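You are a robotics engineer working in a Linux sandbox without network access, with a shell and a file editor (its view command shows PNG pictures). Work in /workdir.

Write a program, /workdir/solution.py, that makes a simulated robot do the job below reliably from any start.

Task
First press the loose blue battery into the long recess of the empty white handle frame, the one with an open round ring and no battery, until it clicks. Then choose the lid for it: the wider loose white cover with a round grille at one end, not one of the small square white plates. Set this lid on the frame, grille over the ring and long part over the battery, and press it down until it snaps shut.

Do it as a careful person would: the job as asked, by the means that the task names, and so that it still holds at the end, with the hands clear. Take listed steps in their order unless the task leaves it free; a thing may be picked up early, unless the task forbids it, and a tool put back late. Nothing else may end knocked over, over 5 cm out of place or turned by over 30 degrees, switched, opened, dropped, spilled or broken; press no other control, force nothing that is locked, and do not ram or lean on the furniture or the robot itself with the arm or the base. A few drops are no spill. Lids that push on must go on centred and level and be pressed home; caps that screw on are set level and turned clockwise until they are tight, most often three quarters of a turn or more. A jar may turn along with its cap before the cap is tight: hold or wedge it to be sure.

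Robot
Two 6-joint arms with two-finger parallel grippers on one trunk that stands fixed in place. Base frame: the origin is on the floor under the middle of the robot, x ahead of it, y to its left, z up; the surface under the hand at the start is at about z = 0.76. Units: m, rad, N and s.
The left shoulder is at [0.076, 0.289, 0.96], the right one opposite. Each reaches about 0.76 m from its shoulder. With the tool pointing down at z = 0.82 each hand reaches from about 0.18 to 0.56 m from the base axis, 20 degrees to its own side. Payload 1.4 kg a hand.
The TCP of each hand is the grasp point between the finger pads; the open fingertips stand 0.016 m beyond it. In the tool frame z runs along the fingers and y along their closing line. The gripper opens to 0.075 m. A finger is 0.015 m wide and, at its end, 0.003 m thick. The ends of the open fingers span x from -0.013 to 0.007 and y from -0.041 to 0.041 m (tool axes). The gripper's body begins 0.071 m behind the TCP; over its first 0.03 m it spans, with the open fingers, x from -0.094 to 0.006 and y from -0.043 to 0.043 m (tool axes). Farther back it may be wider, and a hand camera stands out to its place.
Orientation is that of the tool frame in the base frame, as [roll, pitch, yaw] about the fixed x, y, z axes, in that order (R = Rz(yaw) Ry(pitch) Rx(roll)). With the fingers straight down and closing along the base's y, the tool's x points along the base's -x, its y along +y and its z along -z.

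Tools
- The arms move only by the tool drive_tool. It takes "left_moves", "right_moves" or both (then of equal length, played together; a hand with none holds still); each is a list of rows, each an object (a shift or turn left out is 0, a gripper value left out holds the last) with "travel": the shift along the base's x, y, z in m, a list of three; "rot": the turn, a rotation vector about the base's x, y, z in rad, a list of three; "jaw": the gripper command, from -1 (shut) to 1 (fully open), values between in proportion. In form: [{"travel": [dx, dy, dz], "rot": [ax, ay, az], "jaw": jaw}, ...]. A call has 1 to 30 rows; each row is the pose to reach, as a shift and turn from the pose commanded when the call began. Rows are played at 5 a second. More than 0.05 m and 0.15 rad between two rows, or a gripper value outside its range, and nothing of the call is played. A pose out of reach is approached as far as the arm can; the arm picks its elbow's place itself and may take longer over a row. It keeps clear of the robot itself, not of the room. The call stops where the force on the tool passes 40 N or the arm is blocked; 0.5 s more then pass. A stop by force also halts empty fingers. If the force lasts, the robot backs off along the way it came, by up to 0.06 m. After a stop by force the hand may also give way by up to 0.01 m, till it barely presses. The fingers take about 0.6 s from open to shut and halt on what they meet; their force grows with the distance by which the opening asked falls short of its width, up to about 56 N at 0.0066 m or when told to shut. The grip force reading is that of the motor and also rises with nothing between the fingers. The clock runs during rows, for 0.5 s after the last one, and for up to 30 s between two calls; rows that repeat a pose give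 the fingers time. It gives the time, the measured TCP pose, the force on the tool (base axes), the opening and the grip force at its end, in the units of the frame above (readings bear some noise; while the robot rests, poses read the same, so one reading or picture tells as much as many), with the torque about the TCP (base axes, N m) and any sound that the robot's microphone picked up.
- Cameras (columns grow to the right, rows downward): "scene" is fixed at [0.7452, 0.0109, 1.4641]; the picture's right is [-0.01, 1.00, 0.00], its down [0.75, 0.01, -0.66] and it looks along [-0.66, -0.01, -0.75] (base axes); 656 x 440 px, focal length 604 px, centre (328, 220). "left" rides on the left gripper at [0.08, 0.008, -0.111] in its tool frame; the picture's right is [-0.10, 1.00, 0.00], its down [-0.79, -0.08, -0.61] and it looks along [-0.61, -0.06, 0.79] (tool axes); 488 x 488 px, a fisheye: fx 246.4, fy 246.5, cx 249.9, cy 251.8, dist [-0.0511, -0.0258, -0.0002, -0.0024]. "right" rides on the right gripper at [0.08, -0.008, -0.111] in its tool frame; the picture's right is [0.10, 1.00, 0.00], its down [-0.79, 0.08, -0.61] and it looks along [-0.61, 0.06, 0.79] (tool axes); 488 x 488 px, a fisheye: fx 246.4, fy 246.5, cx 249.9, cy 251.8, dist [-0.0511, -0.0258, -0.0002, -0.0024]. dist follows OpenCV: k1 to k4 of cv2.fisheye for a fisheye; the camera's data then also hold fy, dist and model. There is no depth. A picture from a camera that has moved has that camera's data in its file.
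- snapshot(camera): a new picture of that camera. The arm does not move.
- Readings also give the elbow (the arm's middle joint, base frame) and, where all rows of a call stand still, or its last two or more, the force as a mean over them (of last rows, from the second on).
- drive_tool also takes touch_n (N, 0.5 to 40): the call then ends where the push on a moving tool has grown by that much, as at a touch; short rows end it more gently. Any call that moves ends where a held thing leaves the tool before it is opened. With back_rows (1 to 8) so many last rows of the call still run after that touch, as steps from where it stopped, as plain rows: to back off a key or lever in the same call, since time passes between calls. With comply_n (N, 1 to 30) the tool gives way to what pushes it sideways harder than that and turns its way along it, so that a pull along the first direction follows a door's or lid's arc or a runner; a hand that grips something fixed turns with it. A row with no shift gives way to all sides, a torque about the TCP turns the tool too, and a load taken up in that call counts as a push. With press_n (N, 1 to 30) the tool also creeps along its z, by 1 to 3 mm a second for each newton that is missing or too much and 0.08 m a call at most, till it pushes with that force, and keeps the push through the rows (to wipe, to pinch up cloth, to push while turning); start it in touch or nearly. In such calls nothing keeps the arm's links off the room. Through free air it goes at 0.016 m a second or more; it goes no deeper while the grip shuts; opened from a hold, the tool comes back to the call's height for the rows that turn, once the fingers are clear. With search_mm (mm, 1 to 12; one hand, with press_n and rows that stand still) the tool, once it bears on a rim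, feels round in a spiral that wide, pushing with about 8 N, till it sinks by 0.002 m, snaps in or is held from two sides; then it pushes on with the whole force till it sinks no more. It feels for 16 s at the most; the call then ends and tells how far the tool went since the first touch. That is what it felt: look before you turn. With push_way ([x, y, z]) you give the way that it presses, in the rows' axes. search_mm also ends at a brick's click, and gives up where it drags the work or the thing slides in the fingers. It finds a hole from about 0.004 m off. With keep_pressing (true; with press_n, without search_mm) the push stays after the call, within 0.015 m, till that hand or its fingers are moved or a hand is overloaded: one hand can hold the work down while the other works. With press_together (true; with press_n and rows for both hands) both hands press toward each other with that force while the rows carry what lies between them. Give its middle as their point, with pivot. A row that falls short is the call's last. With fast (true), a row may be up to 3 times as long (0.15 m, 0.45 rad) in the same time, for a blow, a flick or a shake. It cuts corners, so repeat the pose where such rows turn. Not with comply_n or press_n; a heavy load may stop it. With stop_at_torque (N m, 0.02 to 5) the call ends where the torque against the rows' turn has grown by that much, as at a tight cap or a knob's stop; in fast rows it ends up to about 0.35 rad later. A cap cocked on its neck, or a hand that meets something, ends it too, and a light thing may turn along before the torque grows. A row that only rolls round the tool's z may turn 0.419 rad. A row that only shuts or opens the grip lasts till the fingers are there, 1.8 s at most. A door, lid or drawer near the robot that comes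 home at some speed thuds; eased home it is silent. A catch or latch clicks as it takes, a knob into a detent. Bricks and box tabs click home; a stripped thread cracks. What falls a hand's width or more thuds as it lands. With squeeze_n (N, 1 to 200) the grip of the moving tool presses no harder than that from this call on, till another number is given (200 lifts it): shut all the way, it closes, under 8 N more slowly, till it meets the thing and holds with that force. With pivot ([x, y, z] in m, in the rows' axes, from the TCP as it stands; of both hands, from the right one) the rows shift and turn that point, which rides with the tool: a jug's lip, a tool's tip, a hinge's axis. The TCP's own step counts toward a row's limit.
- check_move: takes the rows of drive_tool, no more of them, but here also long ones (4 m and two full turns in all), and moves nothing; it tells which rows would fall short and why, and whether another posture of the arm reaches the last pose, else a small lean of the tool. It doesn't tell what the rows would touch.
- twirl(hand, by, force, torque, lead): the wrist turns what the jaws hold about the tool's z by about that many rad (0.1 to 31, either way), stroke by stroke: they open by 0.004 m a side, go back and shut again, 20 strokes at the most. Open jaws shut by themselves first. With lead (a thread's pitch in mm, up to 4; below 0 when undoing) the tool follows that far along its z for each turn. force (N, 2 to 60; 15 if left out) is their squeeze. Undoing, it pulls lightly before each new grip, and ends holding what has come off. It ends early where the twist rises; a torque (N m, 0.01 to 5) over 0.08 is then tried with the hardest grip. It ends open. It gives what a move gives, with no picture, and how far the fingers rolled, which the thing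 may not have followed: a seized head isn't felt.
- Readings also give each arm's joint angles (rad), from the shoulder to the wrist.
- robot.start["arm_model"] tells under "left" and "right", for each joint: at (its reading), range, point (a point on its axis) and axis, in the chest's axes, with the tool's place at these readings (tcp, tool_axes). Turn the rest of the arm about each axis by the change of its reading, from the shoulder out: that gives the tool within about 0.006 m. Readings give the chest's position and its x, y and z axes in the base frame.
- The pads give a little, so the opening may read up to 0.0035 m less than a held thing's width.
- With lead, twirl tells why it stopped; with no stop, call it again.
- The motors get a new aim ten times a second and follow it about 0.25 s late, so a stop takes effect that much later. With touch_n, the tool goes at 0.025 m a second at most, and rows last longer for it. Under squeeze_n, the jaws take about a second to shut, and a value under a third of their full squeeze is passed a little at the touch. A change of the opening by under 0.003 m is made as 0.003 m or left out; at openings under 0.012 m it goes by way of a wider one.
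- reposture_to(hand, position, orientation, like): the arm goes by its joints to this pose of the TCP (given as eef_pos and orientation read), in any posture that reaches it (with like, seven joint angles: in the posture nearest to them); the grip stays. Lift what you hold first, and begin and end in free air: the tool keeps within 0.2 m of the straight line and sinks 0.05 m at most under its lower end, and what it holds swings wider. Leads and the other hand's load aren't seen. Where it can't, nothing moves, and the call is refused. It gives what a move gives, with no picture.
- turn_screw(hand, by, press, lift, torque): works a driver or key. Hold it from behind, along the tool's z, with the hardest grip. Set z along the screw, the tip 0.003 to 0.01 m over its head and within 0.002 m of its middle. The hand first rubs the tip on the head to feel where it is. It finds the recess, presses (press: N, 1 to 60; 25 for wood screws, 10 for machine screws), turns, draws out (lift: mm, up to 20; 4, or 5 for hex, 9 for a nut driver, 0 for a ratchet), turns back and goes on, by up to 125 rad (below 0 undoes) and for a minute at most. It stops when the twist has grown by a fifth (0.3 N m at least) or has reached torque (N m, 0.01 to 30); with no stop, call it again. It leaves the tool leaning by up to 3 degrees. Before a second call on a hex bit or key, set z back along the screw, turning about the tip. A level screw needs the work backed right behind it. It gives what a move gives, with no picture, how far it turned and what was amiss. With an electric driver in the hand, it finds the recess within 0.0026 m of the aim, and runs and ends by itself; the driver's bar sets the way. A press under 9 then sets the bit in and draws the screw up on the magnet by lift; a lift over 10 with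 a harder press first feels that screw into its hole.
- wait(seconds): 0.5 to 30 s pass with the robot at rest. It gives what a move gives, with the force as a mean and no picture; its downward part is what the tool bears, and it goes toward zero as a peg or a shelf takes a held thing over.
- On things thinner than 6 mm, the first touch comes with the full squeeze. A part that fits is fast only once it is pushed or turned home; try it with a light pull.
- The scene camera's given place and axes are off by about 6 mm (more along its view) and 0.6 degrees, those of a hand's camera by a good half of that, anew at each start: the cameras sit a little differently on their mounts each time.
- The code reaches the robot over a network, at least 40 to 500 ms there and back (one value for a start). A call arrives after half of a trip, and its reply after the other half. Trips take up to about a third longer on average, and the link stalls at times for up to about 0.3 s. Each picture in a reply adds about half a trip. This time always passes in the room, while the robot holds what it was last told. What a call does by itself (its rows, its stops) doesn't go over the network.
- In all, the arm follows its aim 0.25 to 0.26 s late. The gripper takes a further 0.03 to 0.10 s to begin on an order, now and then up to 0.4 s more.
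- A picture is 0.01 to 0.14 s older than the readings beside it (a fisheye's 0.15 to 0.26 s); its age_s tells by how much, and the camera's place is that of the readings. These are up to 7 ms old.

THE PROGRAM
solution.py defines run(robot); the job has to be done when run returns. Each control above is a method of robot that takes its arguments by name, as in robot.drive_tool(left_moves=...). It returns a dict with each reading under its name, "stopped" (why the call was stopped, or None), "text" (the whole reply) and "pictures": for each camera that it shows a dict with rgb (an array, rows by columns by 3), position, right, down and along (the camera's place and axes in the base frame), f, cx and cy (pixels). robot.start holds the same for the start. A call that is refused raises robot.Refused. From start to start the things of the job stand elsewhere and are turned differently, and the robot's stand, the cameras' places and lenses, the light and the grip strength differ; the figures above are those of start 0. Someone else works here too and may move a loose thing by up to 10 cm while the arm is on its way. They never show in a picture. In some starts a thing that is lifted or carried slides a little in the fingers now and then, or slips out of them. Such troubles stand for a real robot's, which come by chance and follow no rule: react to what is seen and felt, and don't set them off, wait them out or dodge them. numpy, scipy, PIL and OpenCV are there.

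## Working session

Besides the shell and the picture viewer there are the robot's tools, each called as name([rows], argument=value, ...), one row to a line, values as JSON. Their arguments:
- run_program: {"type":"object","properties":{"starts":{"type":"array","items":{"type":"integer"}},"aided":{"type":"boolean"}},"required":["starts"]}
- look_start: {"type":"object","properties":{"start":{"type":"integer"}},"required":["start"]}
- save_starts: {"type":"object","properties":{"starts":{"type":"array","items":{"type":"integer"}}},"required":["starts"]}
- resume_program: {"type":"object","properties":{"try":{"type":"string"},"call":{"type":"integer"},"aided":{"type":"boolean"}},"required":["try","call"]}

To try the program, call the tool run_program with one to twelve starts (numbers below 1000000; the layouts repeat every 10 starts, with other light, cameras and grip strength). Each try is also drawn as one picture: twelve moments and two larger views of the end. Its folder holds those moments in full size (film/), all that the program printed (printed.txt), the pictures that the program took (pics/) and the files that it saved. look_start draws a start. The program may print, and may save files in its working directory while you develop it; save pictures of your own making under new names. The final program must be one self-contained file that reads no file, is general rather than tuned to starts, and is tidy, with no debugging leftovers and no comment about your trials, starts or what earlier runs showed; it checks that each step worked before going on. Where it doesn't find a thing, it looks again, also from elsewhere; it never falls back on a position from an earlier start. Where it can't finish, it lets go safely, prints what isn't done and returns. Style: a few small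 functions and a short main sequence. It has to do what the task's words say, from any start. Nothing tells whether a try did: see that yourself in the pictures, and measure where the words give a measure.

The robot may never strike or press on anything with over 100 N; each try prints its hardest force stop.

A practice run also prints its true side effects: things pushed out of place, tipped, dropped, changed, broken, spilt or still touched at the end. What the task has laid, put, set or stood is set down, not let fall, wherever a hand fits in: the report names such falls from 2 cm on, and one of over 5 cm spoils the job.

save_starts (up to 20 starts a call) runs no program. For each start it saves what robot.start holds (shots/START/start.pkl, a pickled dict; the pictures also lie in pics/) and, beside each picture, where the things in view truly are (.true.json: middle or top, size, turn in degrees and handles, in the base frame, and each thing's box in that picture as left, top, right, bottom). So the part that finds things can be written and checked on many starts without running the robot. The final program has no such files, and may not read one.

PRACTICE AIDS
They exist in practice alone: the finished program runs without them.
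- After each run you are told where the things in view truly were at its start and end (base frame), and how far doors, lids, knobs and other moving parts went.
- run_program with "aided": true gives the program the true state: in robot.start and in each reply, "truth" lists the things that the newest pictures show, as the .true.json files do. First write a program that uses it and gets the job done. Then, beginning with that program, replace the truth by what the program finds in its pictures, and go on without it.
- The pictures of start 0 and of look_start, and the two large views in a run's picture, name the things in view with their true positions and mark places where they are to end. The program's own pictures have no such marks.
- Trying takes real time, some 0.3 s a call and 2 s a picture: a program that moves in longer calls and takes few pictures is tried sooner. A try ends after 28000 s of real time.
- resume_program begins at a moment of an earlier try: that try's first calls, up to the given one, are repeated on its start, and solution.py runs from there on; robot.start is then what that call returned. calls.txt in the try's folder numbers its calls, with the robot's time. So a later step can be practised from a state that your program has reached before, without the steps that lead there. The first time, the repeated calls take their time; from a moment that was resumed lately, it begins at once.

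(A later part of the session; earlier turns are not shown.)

View /workdir/runs/002_start4/pics/000_scene.png

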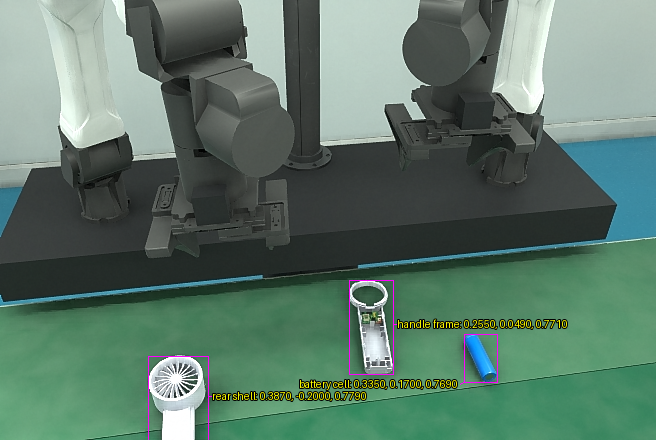

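```bash
cd /workdir; python3 -c "
import cv2,numpy as np
ims=[cv2.imread(f'shots/{i}/pics/000_{c}.png') for i in (0,2,4,7,9,17) for c in ('left','right')]
cv2.imwrite('pics/m0.png',np.vstack([np.hstack(ims[r*4:r*4+4]) for r in range(3)]))
ims=[cv2.imread(f'shots/{i}/pics/000_scene.png') for i in range(11,20)]
cv2.imwrite('pics/m1.png',np.vstack([np.hstack(ims[r*3:r*3+3]) for r in range(3)]))
"
```

```text
(no output)
```

View /workdir/pics/m0.png

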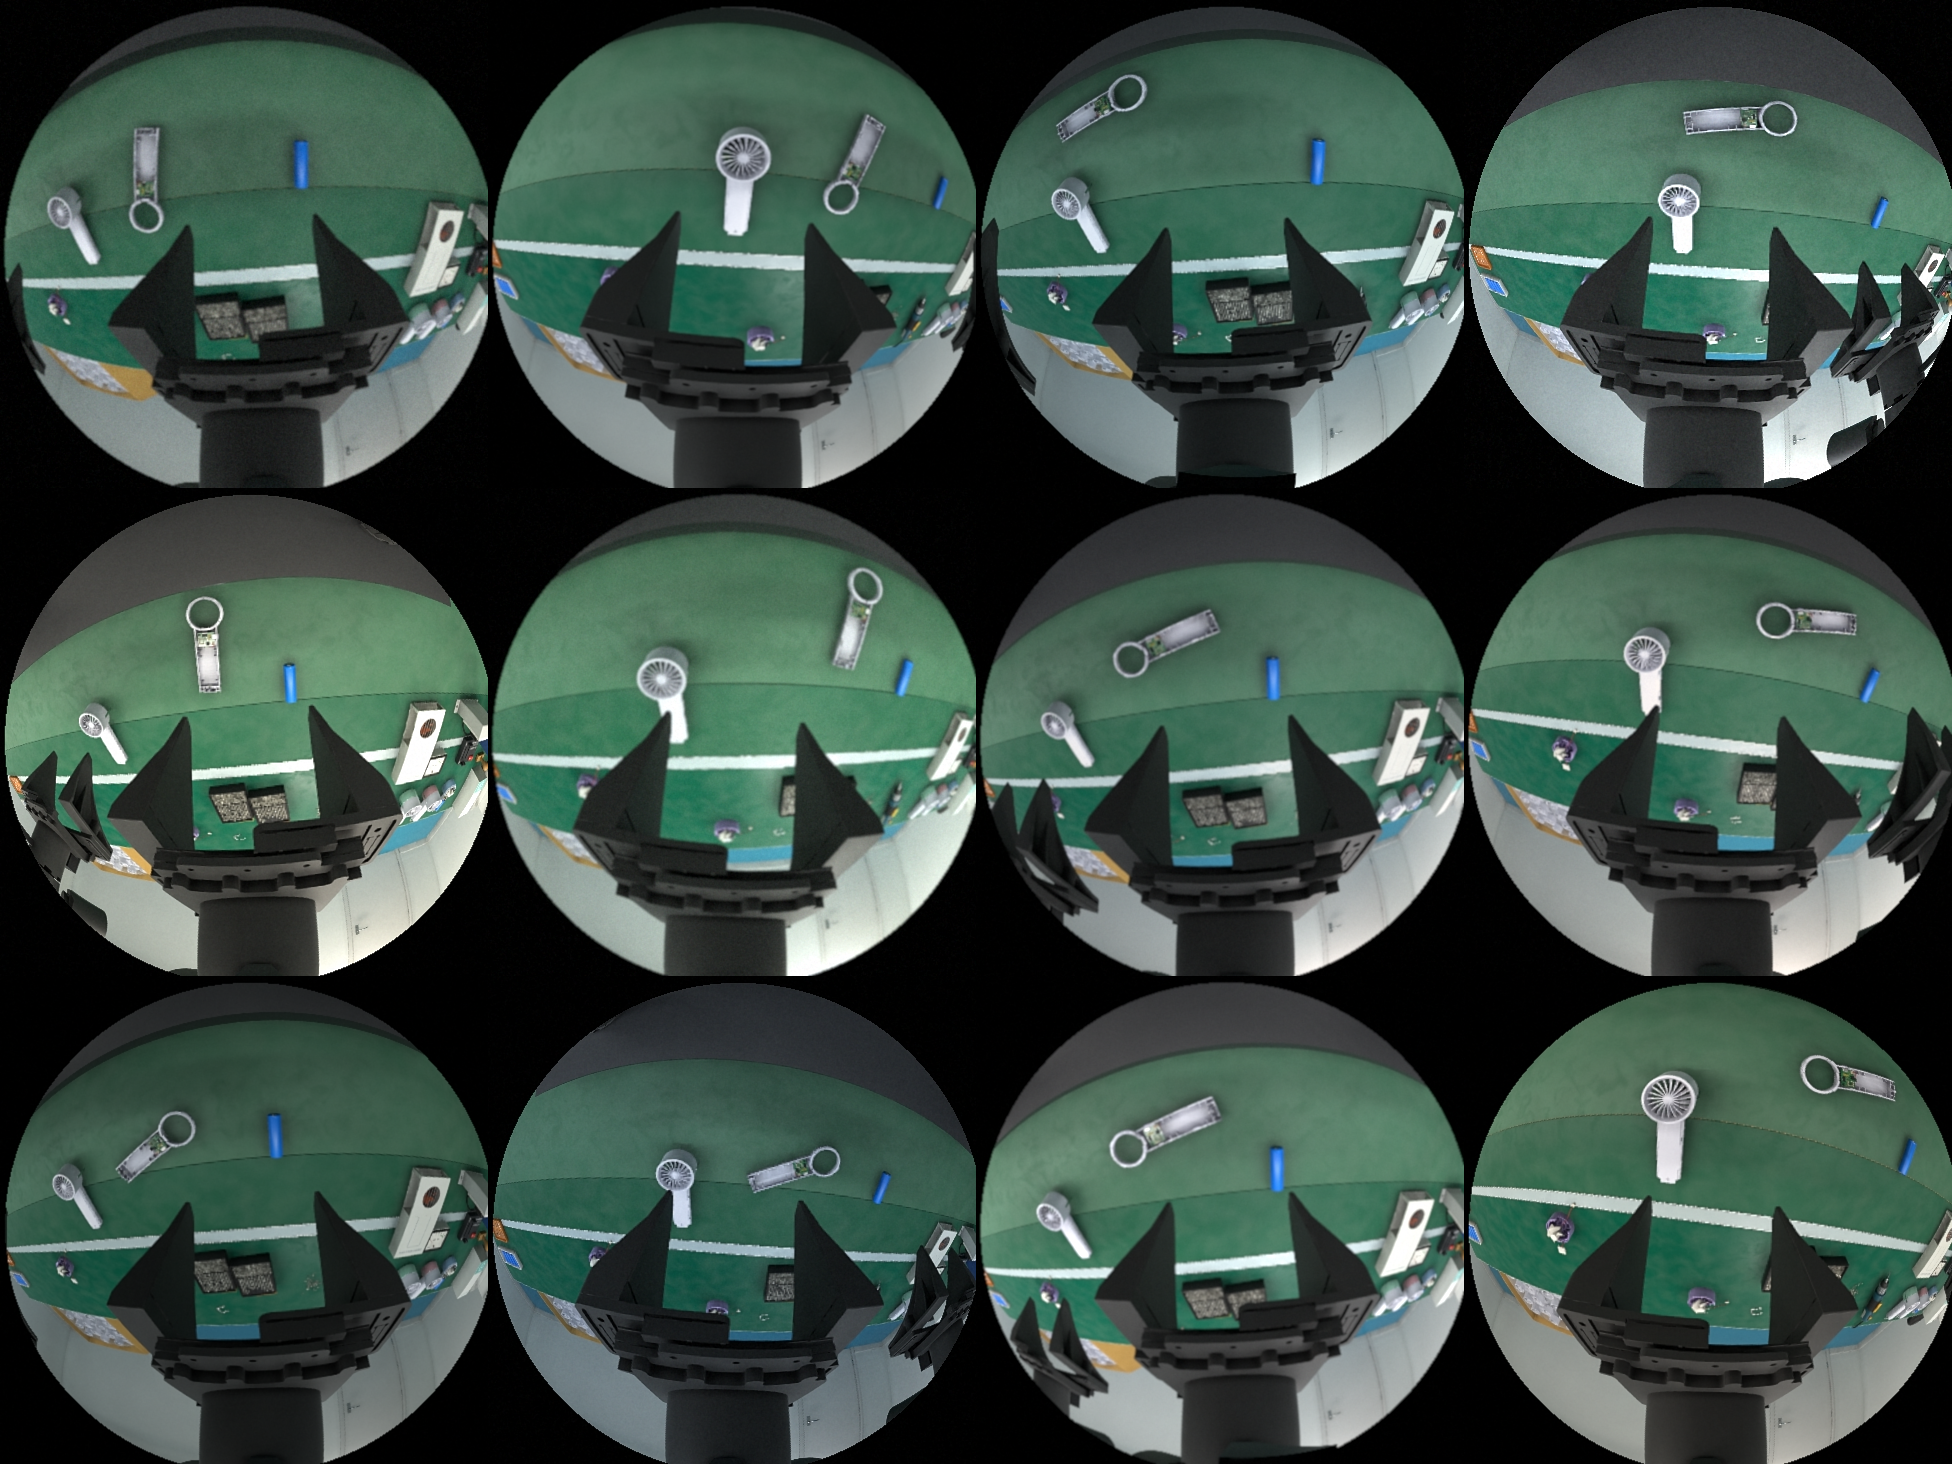

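View /workdir/pics/m1.png

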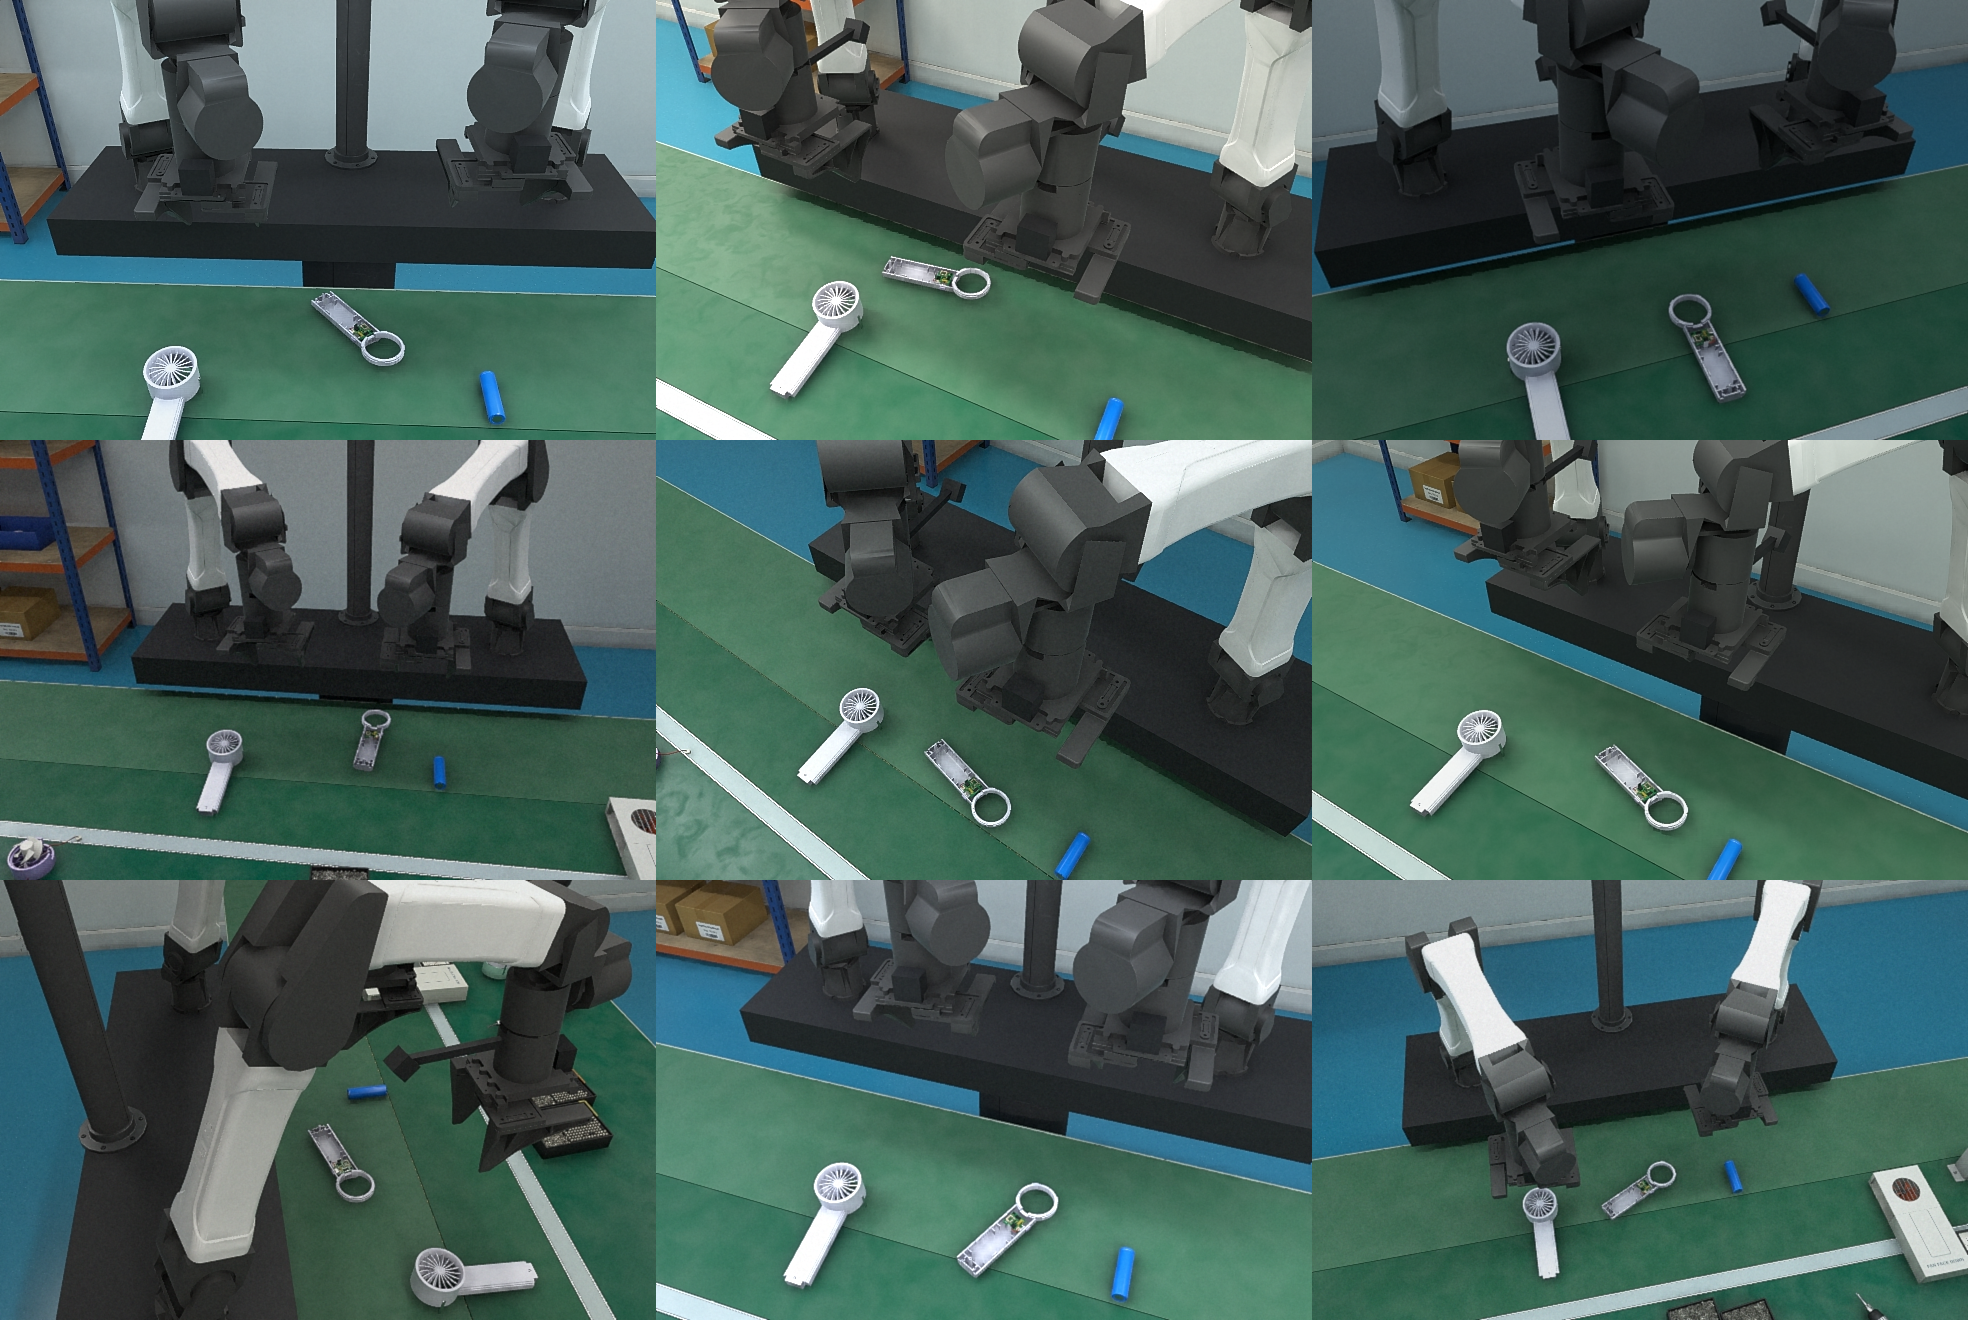

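```bash
mkdir -p /workdir/dev; cd /workdir; cat > dev/base.py <<'EOF'
import numpy as np, cv2, pickle, time
from scipy.spatial.transform import Rotation as Rot

def down(yaw, pitch=0.0, roll=0.0):
    """tool pointing down, forward (-x tool) at azimuth yaw (deg); pitch>0 swings fingers forward"""
    R0 = np.diag([-1.0, 1.0, -1.0])
    return Rot.from_euler('ZYX', [yaw, -pitch, roll], degrees=True).as_matrix() @ R0

class Rig:
    def __init__(s, robot):
        s.r = robot; s.last = robot.start; s.log = []
        s.cmd = {h: s.pose(h) for h in ('left', 'right')}
    def pose(s, h):
        return np.array(s.last[h + '_eef_pos']), Rot.from_euler('xyz', s.last[h + '_orientation']).as_matrix()
    def keep(s, tag, out):
        for k, v in out.items():
            if k != 'pictures': pass
        if 'left_eef_pos' in out: s.last = out
        s.log.append((tag, out, {h: s.cmd[h] for h in s.cmd}))
        return out
    def move(s, h, p=None, R=None, jaw=None, step=0.03, astep=0.14, hold=0, tag='move', **kw):
        p0, R0 = s.cmd[h]
        p = p0 if p is None else np.array(p, float); R = R0 if R is None else R
        d = p - p0; w = Rot.from_matrix(R @ R0.T).as_rotvec()
        n = max(1, int(np.ceil(max(np.linalg.norm(d) / step, np.linalg.norm(w) / astep))))
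        n = min(n, 30 - hold)
        rows = [dict(travel=(d * min(1, (i + 1) / n)).tolist(), rot=(w * min(1, (i + 1) / n)).tolist()) for i in range(n + hold)]
        if jaw is not None:
            for r in rows: r['jaw'] = jaw
        out = s.r.drive_tool(**{h + '_moves': rows}, **kw)
        s.cmd[h] = (p, R)
        s.keep(tag, out)
        q, Q = s.pose(h)
        print(tag, h, 't', out['clock'], 'cmd', p.round(4), 'err mm', ((q - p) * 1000).round(1), 'rot deg', np.degrees(Rot.from_matrix(Q @ R.T).as_rotvec()).round(1),
              'F', out[h + '_contact_force'], 'w', out[h + '_grip_width'], 'stop', out['stopped'], list(out.get('pictures', {})))
        return out
    def snap(s, cam, tag='snap'):
        return s.keep(tag, s.r.snapshot(camera=cam))
    def save(s):
        pickle.dump(s.log, open('log.pkl', 'wb'))

def truth(out, name):
    return [t for t in out['truth'] if t['name'] == name][0] if isinstance(out['truth'], list) else [t for t in out['truth']['things'] if t['name'] == name][0]
EOF
cat > dev/e1.py <<'EOF'
def run(robot):
    g = Rig(robot)
    print(robot.start['truth'])
    f = truth(robot.start, 'handle frame')
    c = np.array(f['centre'])
    o = g.move('left', [0.25, 0.33, 0.97])
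    print(o['text']); print(o.keys())
    o = g.snap('right'); print(o['text']); print(o.keys())
    for yaw, dx, dy, z in [(0, 0.06, 0, 0.9), (0, 0.06, 0, 0.85), (0, 0.06, 0, 0.81), (0, 0.03, 0, 0.81), (0, 0.09, 0, 0.81), (45, 0.03, 0.03, 0.81), (90, 0, 0.05, 0.81), (90, -0.04, 0.02, 0.81), (90, 0.04, 0.02, 0.81), (140, -0.03, 0.03, 0.81)]:
        g.move('right', [c[0] + dx, c[1] + dy, z], down(yaw), tag='frame')
        g.snap('right', 'frame')
    g.save()
EOF
cat dev/base.py dev/e1.py > solution.py
```

```text
(no output)
```

run_program(starts=[3], aided=true)

```text
start 3: the program ran to its end; ended at 20 s after 22 calls; force stops 0; side effects: none; picture: runs/003_start3/film.png
truly, at the start (base frame, m): handle frame middle [0.369, 0.003, 0.771], turned 90.0 degrees; battery cell middle [0.335, 0.17, 0.769], turned 90.0 degrees; rear shell middle [0.387, -0.2, 0.779], turned 90.0 degrees; screw tray middle [0.619, 0.028, 0.773], turned 94.0 degrees; screw tray middle [0.638, 0.115, 0.773], turned 96.0 degrees; vane wheel middle [0.438, 0.47, 0.783], turned to 0.0 degrees (shut 0.0, open 360.0); fan rotor middle [0.588, -0.422, 0.793], turned to 0.0 degrees (shut 0.0, open 360.0)
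truly, at the end (base frame, m): handle frame middle [0.369, 0.003, 0.771], turned 90.0 degrees; battery cell middle [0.335, 0.17, 0.769], turned 90.0 degrees; rear shell middle [0.387, -0.2, 0.779], turned 90.0 degrees; screw tray middle [0.619, 0.028, 0.773], turned 94.0 degrees; vane wheel middle [0.438, 0.47, 0.783], turned to 0.0 degrees (shut 0.0, open 360.0); screw tray middle [0.638, 0.115, 0.773], turned 96.0 degrees; air speed tester middle [0.497, 0.508, 0.778], turned 90.0 degrees; cell charger plug middle [0.438, 0.66, 0.83], turned 90.0 degrees
truly, parts that move: vane wheel turns from 0 (shut) to 360 (open) degrees: 0 at the start, 0 to 0 on the way, 0 at the end; fan rotor turns from 0 (shut) to 360 (open) degrees: 0 at the start, 0 to 0 on the way, 0 at the end; fan rotor turns from 0 (shut) to 360 (open) degrees: 0 at the start, 0 to 0 on the way, 0 at the end; fan rotor turns from 0 (shut) to 360 (open) degrees: 0 at the start, 0 to 0 on the way, 0 at the end; driver bit turns from 0 (shut) to 360 (open) degrees: 0 at the start, 0 to 0 on the way, 0 at the end
eft_grip_width: 0.075
left_finger_force: 0.1
left_joint angles: [-0.122, -0.138, 0.0, 1.993, 1.285, 1.583, -0.124]
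left_elbow: [0.0438, 0.298, 1.221]
right_eef_pos: [0.2944, -0.1598, 1.0056]
right_orientation: [-3.14, 0.011, -3.14]
right_contact_force: [1.0, 0.2, -0.2]
right_wrist_torque: [0.0, 0.0, 0.0]
right_grip_width: 0.075
right_finger_force: 0.0
right_joint angles: [0.469, 0.147, 0.0, 1.564, 1.422, 1.576, 0.468]
right_elbow: [0.1119, -0.2731, 1.221]
left joints allow a turn about the tool's z of: [2.094, -2.269]
chest position: [0.0001, 0.0001, 0.96]
chest axes: [[1.0, 0.0, 0.0], [0.0, 1.0, 0.0], [0.0, 0.0, 1.0]]
dict_keys(['stopped', 'text', 'clock', 'left_eef_pos', 'left_orientation', 'left_contact_force', 'left_wrist_torque', 'left_grip_width', 'left_finger_force', 'left_joint angles', 'left_elbow', 'right_eef_pos', 'right_orientation', 'right_contact_force', 'right_wrist_torque', 'right_grip_width', 'right_finger_force', 'right_joint angles', 'right_elbow', "left joints allow a turn about the tool's z of", 'chest position', 'chest axes', 'truth', 'pictures'])
taken
dict_keys(['stopped', 'text', 'taken', 'truth', 'pictures'])
frame right t 4.8 cmd [0.429 0.003 0.9  ] err mm [ 7.8 -2.   8.3] rot deg [ 3.5 -5.2  0.1] F [-11.3, -9.1, -5.8] w 0.075 stop None []
frame right t 6.2 cmd [0.429 0.003 0.85 ] err mm [-11.3 -14.6  -0.9] rot deg [-0.6  0.6  0. ] F [9.8, 6.8, 1.0] w 0.075 stop None []
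frame right t 7.6 cmd [0.429 0.003 0.81 ] err mm [ -9.1 -13.1  11.5] rot deg [ 0.3 -0.7 -0. ] F [0.1, 0.1, 1.3] w 0.075 stop None []
frame right t 8.8 cmd [0.399 0.003 0.81 ] err mm [-11.5 -16.    2.1] rot deg [-0.5  0.4  0.2] F [7.1, 4.5, -1.3] w 0.075 stop None []
frame right t 10.2 cmd [0.459 0.003 0.81 ] err mm [ -7.9 -10.2   9.9] rot deg [ 0.7 -1.3 -0.2] F [-10.5, -6.9, 0.5] w 0.075 stop None []
frame right t 12.3 cmd [0.399 0.033 0.81 ] err mm [-11.3 -16.7  -0.4] rot deg [-0.5  0.6 -0.4] F [9.9, 8.9, -0.7] w 0.075 stop None []
frame right t 14.5 cmd [0.369 0.053 0.81 ] err mm [-12.3 -14.9   0.9] rot deg [-0.6  0.7 -0.7] F [5.3, 5.8, 0.0] w 0.075 stop None []
frame right t 15.9 cmd [0.329 0.023 0.81 ] err mm [-10.4 -12.5   3.8] rot deg [-0.3  0.6 -0. ] F [5.9, 6.5, -1.5] w 0.075 stop None []
frame right t 17.5 cmd [0.409 0.023 0.81 ] err mm [-10.5 -11.4  12.1] rot deg [ 0.6 -0.3 -0.4] F [-6.9, -6.6, -1.4] w 0.075 stop None []
frame right t 19.9 cmd [0.339 0.033 0.81 ] err mm [-11.  -15.2   3.1] rot deg [-0.6  0.9 -0.6] F [4.3, 7.0, -1.5] w 0.075 stop None []
```

```bash
cd /workdir; ls runs/003_start3 runs/003_start3/*/ | head -60; cat runs/003_start3/calls.txt | head -8; head -c 2500 runs/003_start3/printed.txt; python3 -c "
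import pickle,cv2,numpy as np
L=pickle.load(open('runs/003_start3/log.pkl','rb'))
ims=[o['pictures']['right']['rgb'][:,:,::-1] for t,o,c in L if t=='frame' and o['pictures']]
print(len(ims))
cv2.imwrite('pics/m0.png',np.vstack([np.hstack([cv2.resize(i[0:330,79:409],(660,660),interpolation=cv2.INTER_CUBIC) for i in ims[1+r*3:1+r*3+3]]) for r in range(3)]))
"
```

```text
runs/003_start3:
calls.txt
film
film.png
log.pkl
pics
printed.txt
solution.py

runs/003_start3/film/:
00_0s.png
01_0s.png
02_6s.png
03_6s.png
04_6s.png
05_12s.png
06_12s.png
07_17s.png
08_17s.png
09_17s.png
10_20s.png
11_20s.png

runs/003_start3/pics/:
000_left.json
000_left.png
000_right.json
000_right.png
000_scene.json
000_scene.png
002_right.json
002_right.png
004_right.json
004_right.png
007_right.json
007_right.png
009_right.json
009_right.png
011_right.json
011_right.png
013_right.json
013_right.png
016_right.json
016_right.png
018_right.json
018_right.png
020_right.json
020_right.png
023_right.json
023_right.png
025_right.json
025_right.png
1 2.2 s drive_tool
2 2.4 s snapshot
3 4.8 s drive_tool
4 5.0 s snapshot
5 6.2 s drive_tool
6 6.4 s snapshot
7 7.6 s drive_tool
8 7.8 s snapshot
[{'name': 'handle frame', 'centre': [0.369, 0.003, 0.771], 'size': [0.054, 0.157, 0.021], 'yaw': 90.0, 'tilt': 0, 'foot_top_z': [0.76, 0.781]}, {'name': 'battery cell', 'centre': [0.335, 0.17, 0.769], 'size': [0.018, 0.065, 0.018], 'yaw': 90.0, 'tilt': 0, 'foot_top_z': [0.76, 0.778]}, {'name': 'rear shell', 'centre': [0.387, -0.2, 0.779], 'size': [0.062, 0.16, 0.048], 'yaw': 90.0, 'tilt': 6, 'foot_top_z': [0.746, 0.811]}, {'name': 'screw tray', 'centre': [0.619, 0.028, 0.773], 'size': [0.082, 0.114, 0.027], 'yaw': 94.0, 'tilt': 0, 'foot_top_z': [0.76, 0.787]}, {'name': 'screw tray', 'centre': [0.638, 0.115, 0.773], 'size':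 [0.082, 0.114, 0.027], 'yaw': 96.0, 'tilt': 0, 'foot_top_z': [0.76, 0.787]}, {'name': 'vane wheel', 'centre': [0.438, 0.47, 0.783], 'moves': 'turns', 'axis': [0.0, 0.0, 1.0], 'pivot': [0.438, 0.47, 0.782], 'now': 0.0, 'shut_open': [0.0, 360.0]}, {'name': 'fan rotor', 'centre': [0.588, -0.422, 0.793], 'moves': 'turns', 'axis': [0.0, 0.0, 1.0], 'pivot': [0.588, -0.422, 0.79], 'now': 0.0, 'shut_open': [0.0, 360.0]}]
move left t 2.2 cmd [0.25 0.33 0.97] err mm [-0.1  1.   0. ] rot deg [0.6 0.3 0.2] F [2.9, -0.9, 1.6] w 0.075 stop None []
clock: 2.2
left_eef_pos: [0.2499, 0.331, 0.97]
left_orientation: [3.129, 0.0, 3.14]
left_contact_force: [2.9, -0.9, 1.6]
left_wrist_torque: [0.07, 0.05, 0.01]
left_grip_width: 0.075
left_finger_force: 0.1
left_joint angles: [-0.122, -0.138, 0.0, 1.993, 1.285, 1.583, -0.124]
left_elbow: [0.0438, 0.298, 1.221]
right_eef_pos: [0.2944, -0.1598, 1.0056]
right_orientation: [-3.14, 0.011, -3.14]
right_contact_force: [1.0, 0.2, -0.2]
right_wrist_torque: [0.0, 0.0, 0.0]
right_grip_width: 0.075
right_finger_force: 0.0
right_joint angles: [0.469, 0.147, 0.0, 1.564, 1.422, 1.576, 0.468]
right_elbow: [0.1119, -0.2731, 1.221]
left joints allow a turn about the tool's z of: [2.094, -2.269]
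chest position: [0.0001, 0.0001, 0.96]
chest axes: [[1.0, 0.0, 0.0], [0.0, 1.0, 0.0], [0.0, 0.0, 1.0]]
dict_keys(['stopped', 'text', 'clock', 'left_eef_pos', 'left_orientation', 'left_contact_force', 'left_wrist_torque', 'left_grip_width', 'left_finger_force', 'left_joint angles', 'left_elbow', 'right_eef_pos', 'right_orientation', 'right_contact_force', 'right_wrist_torque', 'right_grip_width', 'right_finger_force', 'right_joint angles', 'right_elbow', "left joints allow a turn about the tool's z of", 'chest position', 'chest axes', 'truth', 'pictures'])
taken
dict_keys(['stopped', 'text', 'taken', 'truth', 'pictures'])
frame right t 4.10
```

View /workdir/pics/m0.png

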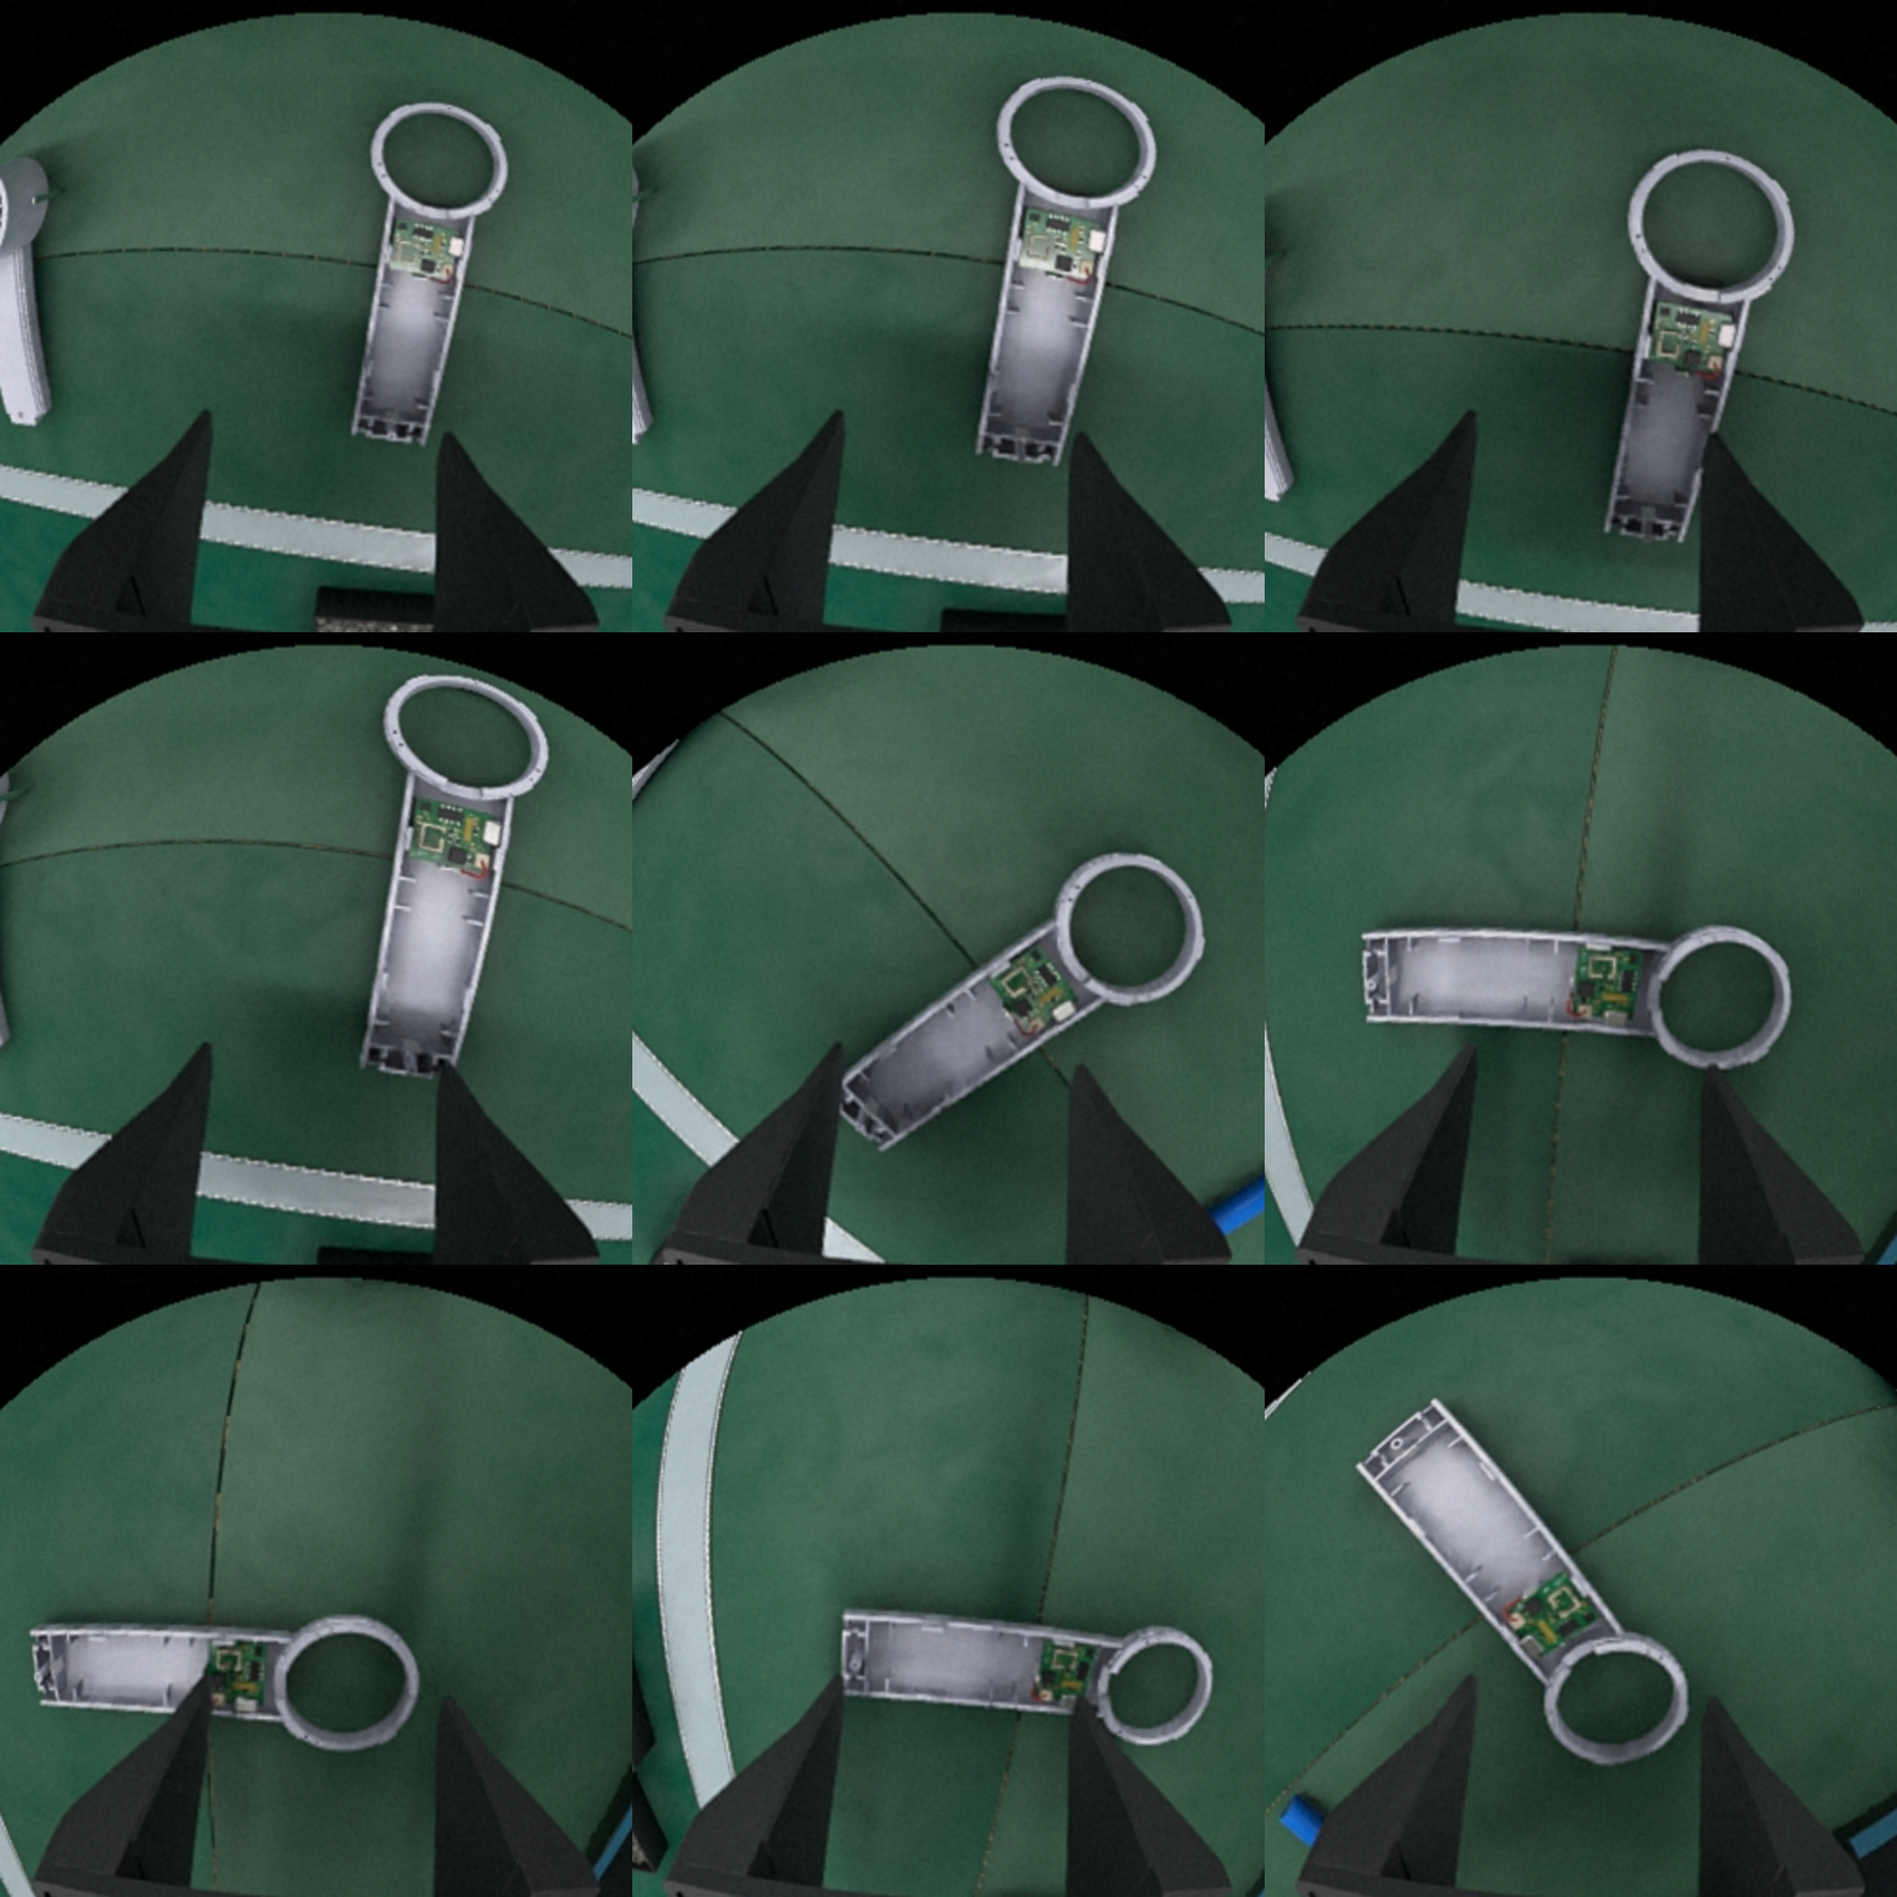

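```bash
cd /workdir; cat > dev/kin.py <<'EOF'
from scipy.optimize import least_squares
class Kin:
    def __init__(s, start, h):
        m = start['arm_model'][h]; keep = [0, 1, 3, 4, 5, 6]
        s.at = np.array(m['at'])[keep]; s.ax = np.array(m['axis'])[keep]; s.ax /= np.linalg.norm(s.ax, axis=1)[:, None]
        s.pt = np.array(m['point'])[keep] + start['chest position']; s.rng = np.array(m['range'])[keep]
        s.p = np.array(m['tcp']) + start['chest position']; s.R = Rot.from_matrix(np.array(m['tool_axes']).T).as_matrix()
    def fk(s, q):
        p, R = s.p, s.R
        for i in range(5, -1, -1):
            T = cv2.Rodrigues(s.ax[i] * (q[i] - s.at[i]))[0]
            p = T @ (p - s.pt[i]) + s.pt[i]; R = T @ R
        return p, R
    def ik(s, p, R, q0=None):
        def res(q):
            a, A = s.fk(q)
            return np.r_[a - p, 0.2 * cv2.Rodrigues(A @ R.T)[0].ravel()]
        r = least_squares(res, np.clip(s.at if q0 is None else q0, s.rng[:, 0] + 1e-3, s.rng[:, 1] - 1e-3), bounds=s.rng.T, max_nfev=60)
        return r.x, np.linalg.norm(r.fun)
EOF
cat > dev/t1.py <<'EOF'
exec(open('dev/base.py').read()); exec(open('dev/kin.py').read())
S=pickle.load(open('shots/3/start.pkl','rb'))
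K={h:Kin(S,h) for h in ('left','right')}
L=pickle.load(open('runs/003_start3/log.pkl','rb'))
for t,o,c in L:
    if 'clock' in o:
        q=np.array(o['right_joint angles'])[[0,1,3,4,5,6]]
        p,R=K['right'].fk(q)
        print(q, ((p-o['right_eef_pos'])*1000).round(1), np.degrees(Rot.from_matrix(R@Rot.from_euler('xyz',o['right_orientation']).as_matrix().T).as_rotvec()).round(2), K['right'].ik(*c['right'])[1].round(4))
print(L[2][1]['text'][:600])
# reach map
for h in ('right',):
  for z in (0.79,0.86):
    for yaw in (-60,0,60,120):
        print(h,z,yaw)
        for x in np.arange(0.15,0.56,0.05):
            print('%.2f'%x,''.join('#' if K[h].ik(np.array([x,y,z]),down(yaw))[1]<1e-3 else '.' for y in np.arange(-0.35,0.26,0.05)))
EOF
python3 dev/t1.py | head -20; python3 dev/t1.py | tail -80 | pr -8 -t -w 180
```

```text
[0.469 0.147 1.564 1.422 1.576 0.468] [ 0.2 -0.1 -0. ] [ 0.04  0.06 -0.04] 0.0
[0.621 1.014 0.592 1.426 1.573 0.621] [ 0.5 -0.1 -0.3] [ 0.08  0.04 -0.07] 0.0078
[0.623 1.026 0.817 1.314 1.573 0.623] [ 0.  -0.3 -0.2] [-0.02  0.07 -0.03] 0.0
[0.623 1.018 0.937 1.173 1.573 0.623] [0.5 0.2 0. ] [ 0.03 -0.02  0.03] 0.0
[0.66  0.916 1.169 1.068 1.573 0.656] [-0.3  0.4  0.4] [-0.01  0.04  0.02] 0.0
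[0.593 1.197 0.593 1.325 1.573 0.597] [0.1 0.2 0.5] [ 0.02 -0.07 -0.03] 0.0053
[ 0.768  1.079  0.873  1.203  1.571 -0.009] [ 0.2 -0.3 -0.1] [-0.05 -0.09 -0.09] 0.0
[ 0.908  0.993  1.03   1.134  1.567 -0.651] [ 0.2 -0.1  0.3] [-0.   -0.01  0.02] 0.0
[ 0.939  0.785  1.401  0.965  1.566 -0.632] [0.1 0.3 0.4] [ 0.01 -0.06  0.02] 0.0
[ 0.808  0.984  0.998  1.148  1.567 -0.756] [ 0.2 -0.   0.3] [0.05 0.03 0.03] 0.0
[ 0.972  0.719  1.522  0.92   1.564 -1.461] [ 0.4 -0.1 -0.1] [-0.08  0.04  0.02] 0.0
clock: 4.8
left_eef_pos: [0.2497, 0.331, 0.97]
left_orientation: [3.129, -0.002, 3.14]
left_contact_force: [1.7, -1.1, 1.7]
left_wrist_torque: [0.02, 0.07, 0.08]
left_grip_width: 0.075
left_finger_force: 0.0
left_joint angles: [-0.122, -0.138, 0.0, 1.993, 1.286, 1.583, -0.124]
left_elbow: [0.0438, 0.298, 1.221]
right 0.79 -60	      right 0.79 0	    right 0.79 60	  right 0.79 120	right 0.86 -60	      right 0.86 0	    right 0.86 60	  right 0.86 120
0.15 ######.......    0.15 ############.    0.15 ###########..	  0.15 .##########..	0.15 ######.......    0.15 ###########..    0.15 ###########..	  0.15 .##########..
0.20 ########.....    0.20 ############.    0.20 ###########..	  0.20 .##########..	0.20 ########.....    0.20 ###########..    0.20 ###########..	  0.20 .##########..
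0.25 #########....    0.25 ###########..    0.25 ###########..	  0.25 .##########..	0.25 #########....    0.25 ###########..    0.25 ##########...	  0.25 .##########..
0.30 ###########..    0.30 ###########..    0.30 ##########...	  0.30 .#########...	0.30 ###########..    0.30 ##########...    0.30 ##########...	  0.30 .#########...
0.35 ###########..    0.35 ##########...    0.35 #########....	  0.35 .#########...	0.35 ###########..    0.35 #########....    0.35 #########....	  0.35 .#########...
0.40 ##########...    0.40 #########....    0.40 #########....	  0.40 .########....	0.40 ##########...    0.40 ########.....    0.40 ########.....	  0.40 .########....
0.45 #########....    0.45 ########.....    0.45 ########.....	  0.45 .#######.....	0.45 #########....    0.45 #######......    0.45 #######......	  0.45 .#######.....
0.50 ########.....    0.50 ######.......    0.50 ######.......	  0.50 .######......	0.50 #######......    0.50 #####........    0.50 #####........	  0.50 .######......
0.55 #####........    0.55 .............    0.55 ####.........	  0.55 .#####.......	0.55 .###.........    0.55 .............    0.55 ##...........	  0.55 .####........
```

```bash
cd /workdir; cat > dev/e2.py <<'EOF'
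CAM = {'right': np.array([0.08, -0.008, -0.111]), 'left': np.array([0.08, 0.008, -0.111])}
def go(g, h, p, R, **kw):
    g.cmd[h] = g.pose(h)
    return g.move(h, p, R, **kw)
def view(g, K, h, target, az, dist, height, pitch, tag):
    R = down(az, pitch)
    cam = np.array([target[0] - dist * np.cos(np.radians(az)), target[1] - dist * np.sin(np.radians(az)), 0.76 + height])
    p = cam - R @ CAM[h]
    q = np.array(g.last[h + '_joint angles'])[[0, 1, 3, 4, 5, 6]]
    q1, e1 = K[h].ik(p, R, q); q2, e2 = K[h].ik(p + [0, 0, 0.05], R, q1)
    if e1 > 1e-3 or e2 > 1e-3:
        print('skip', tag, az, pitch); return
    try:
        g.keep('rp', g.r.reposture_to(hand=h, position=(p + [0, 0, 0.05]).tolist(), orientation=Rot.from_matrix(R).as_euler('xyz').tolist()))
    except g.r.Refused as e:
        print('refused', az, e); return
    go(g, h, p, R, tag='%s az%d p%d' % (tag, az, pitch), hold=2)
    g.snap(h, tag)
    go(g, h, p + [0, 0, 0.05], R, tag='up')
def run(robot):
    g = Rig(robot); K = {h: Kin(robot.start, h) for h in ('left', 'right')}
    f = np.array(truth(robot.start, 'handle frame')['centre']); l = np.array(truth(robot.start, 'rear shell')['centre'])
    go(g, 'left', [0.25, 0.36, 0.97], None)
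    for az in (-60, -30, 0, 45, 90, 130):
        view(g, K, 'right', l + [-0.02, 0, 0], az, 0.02, 0.16, 10, 'lid')
    for az in (-90, -60, -30, 0, 30, 60, 90):
        view(g, K, 'right', l + [-0.02, 0, 0], az, 0.11, 0.045, 78, 'lid')
    for az in (0, 30, 60, 90, 120):
        view(g, K, 'right', f, az, 0.10, 0.04, 72, 'frame')
        view(g, K, 'right', f, az, 0.03, 0.085, 45, 'frame')
    g.save()
EOF
cat dev/base.py dev/kin.py dev/e2.py > solution.py
```

```text
(no output)
```

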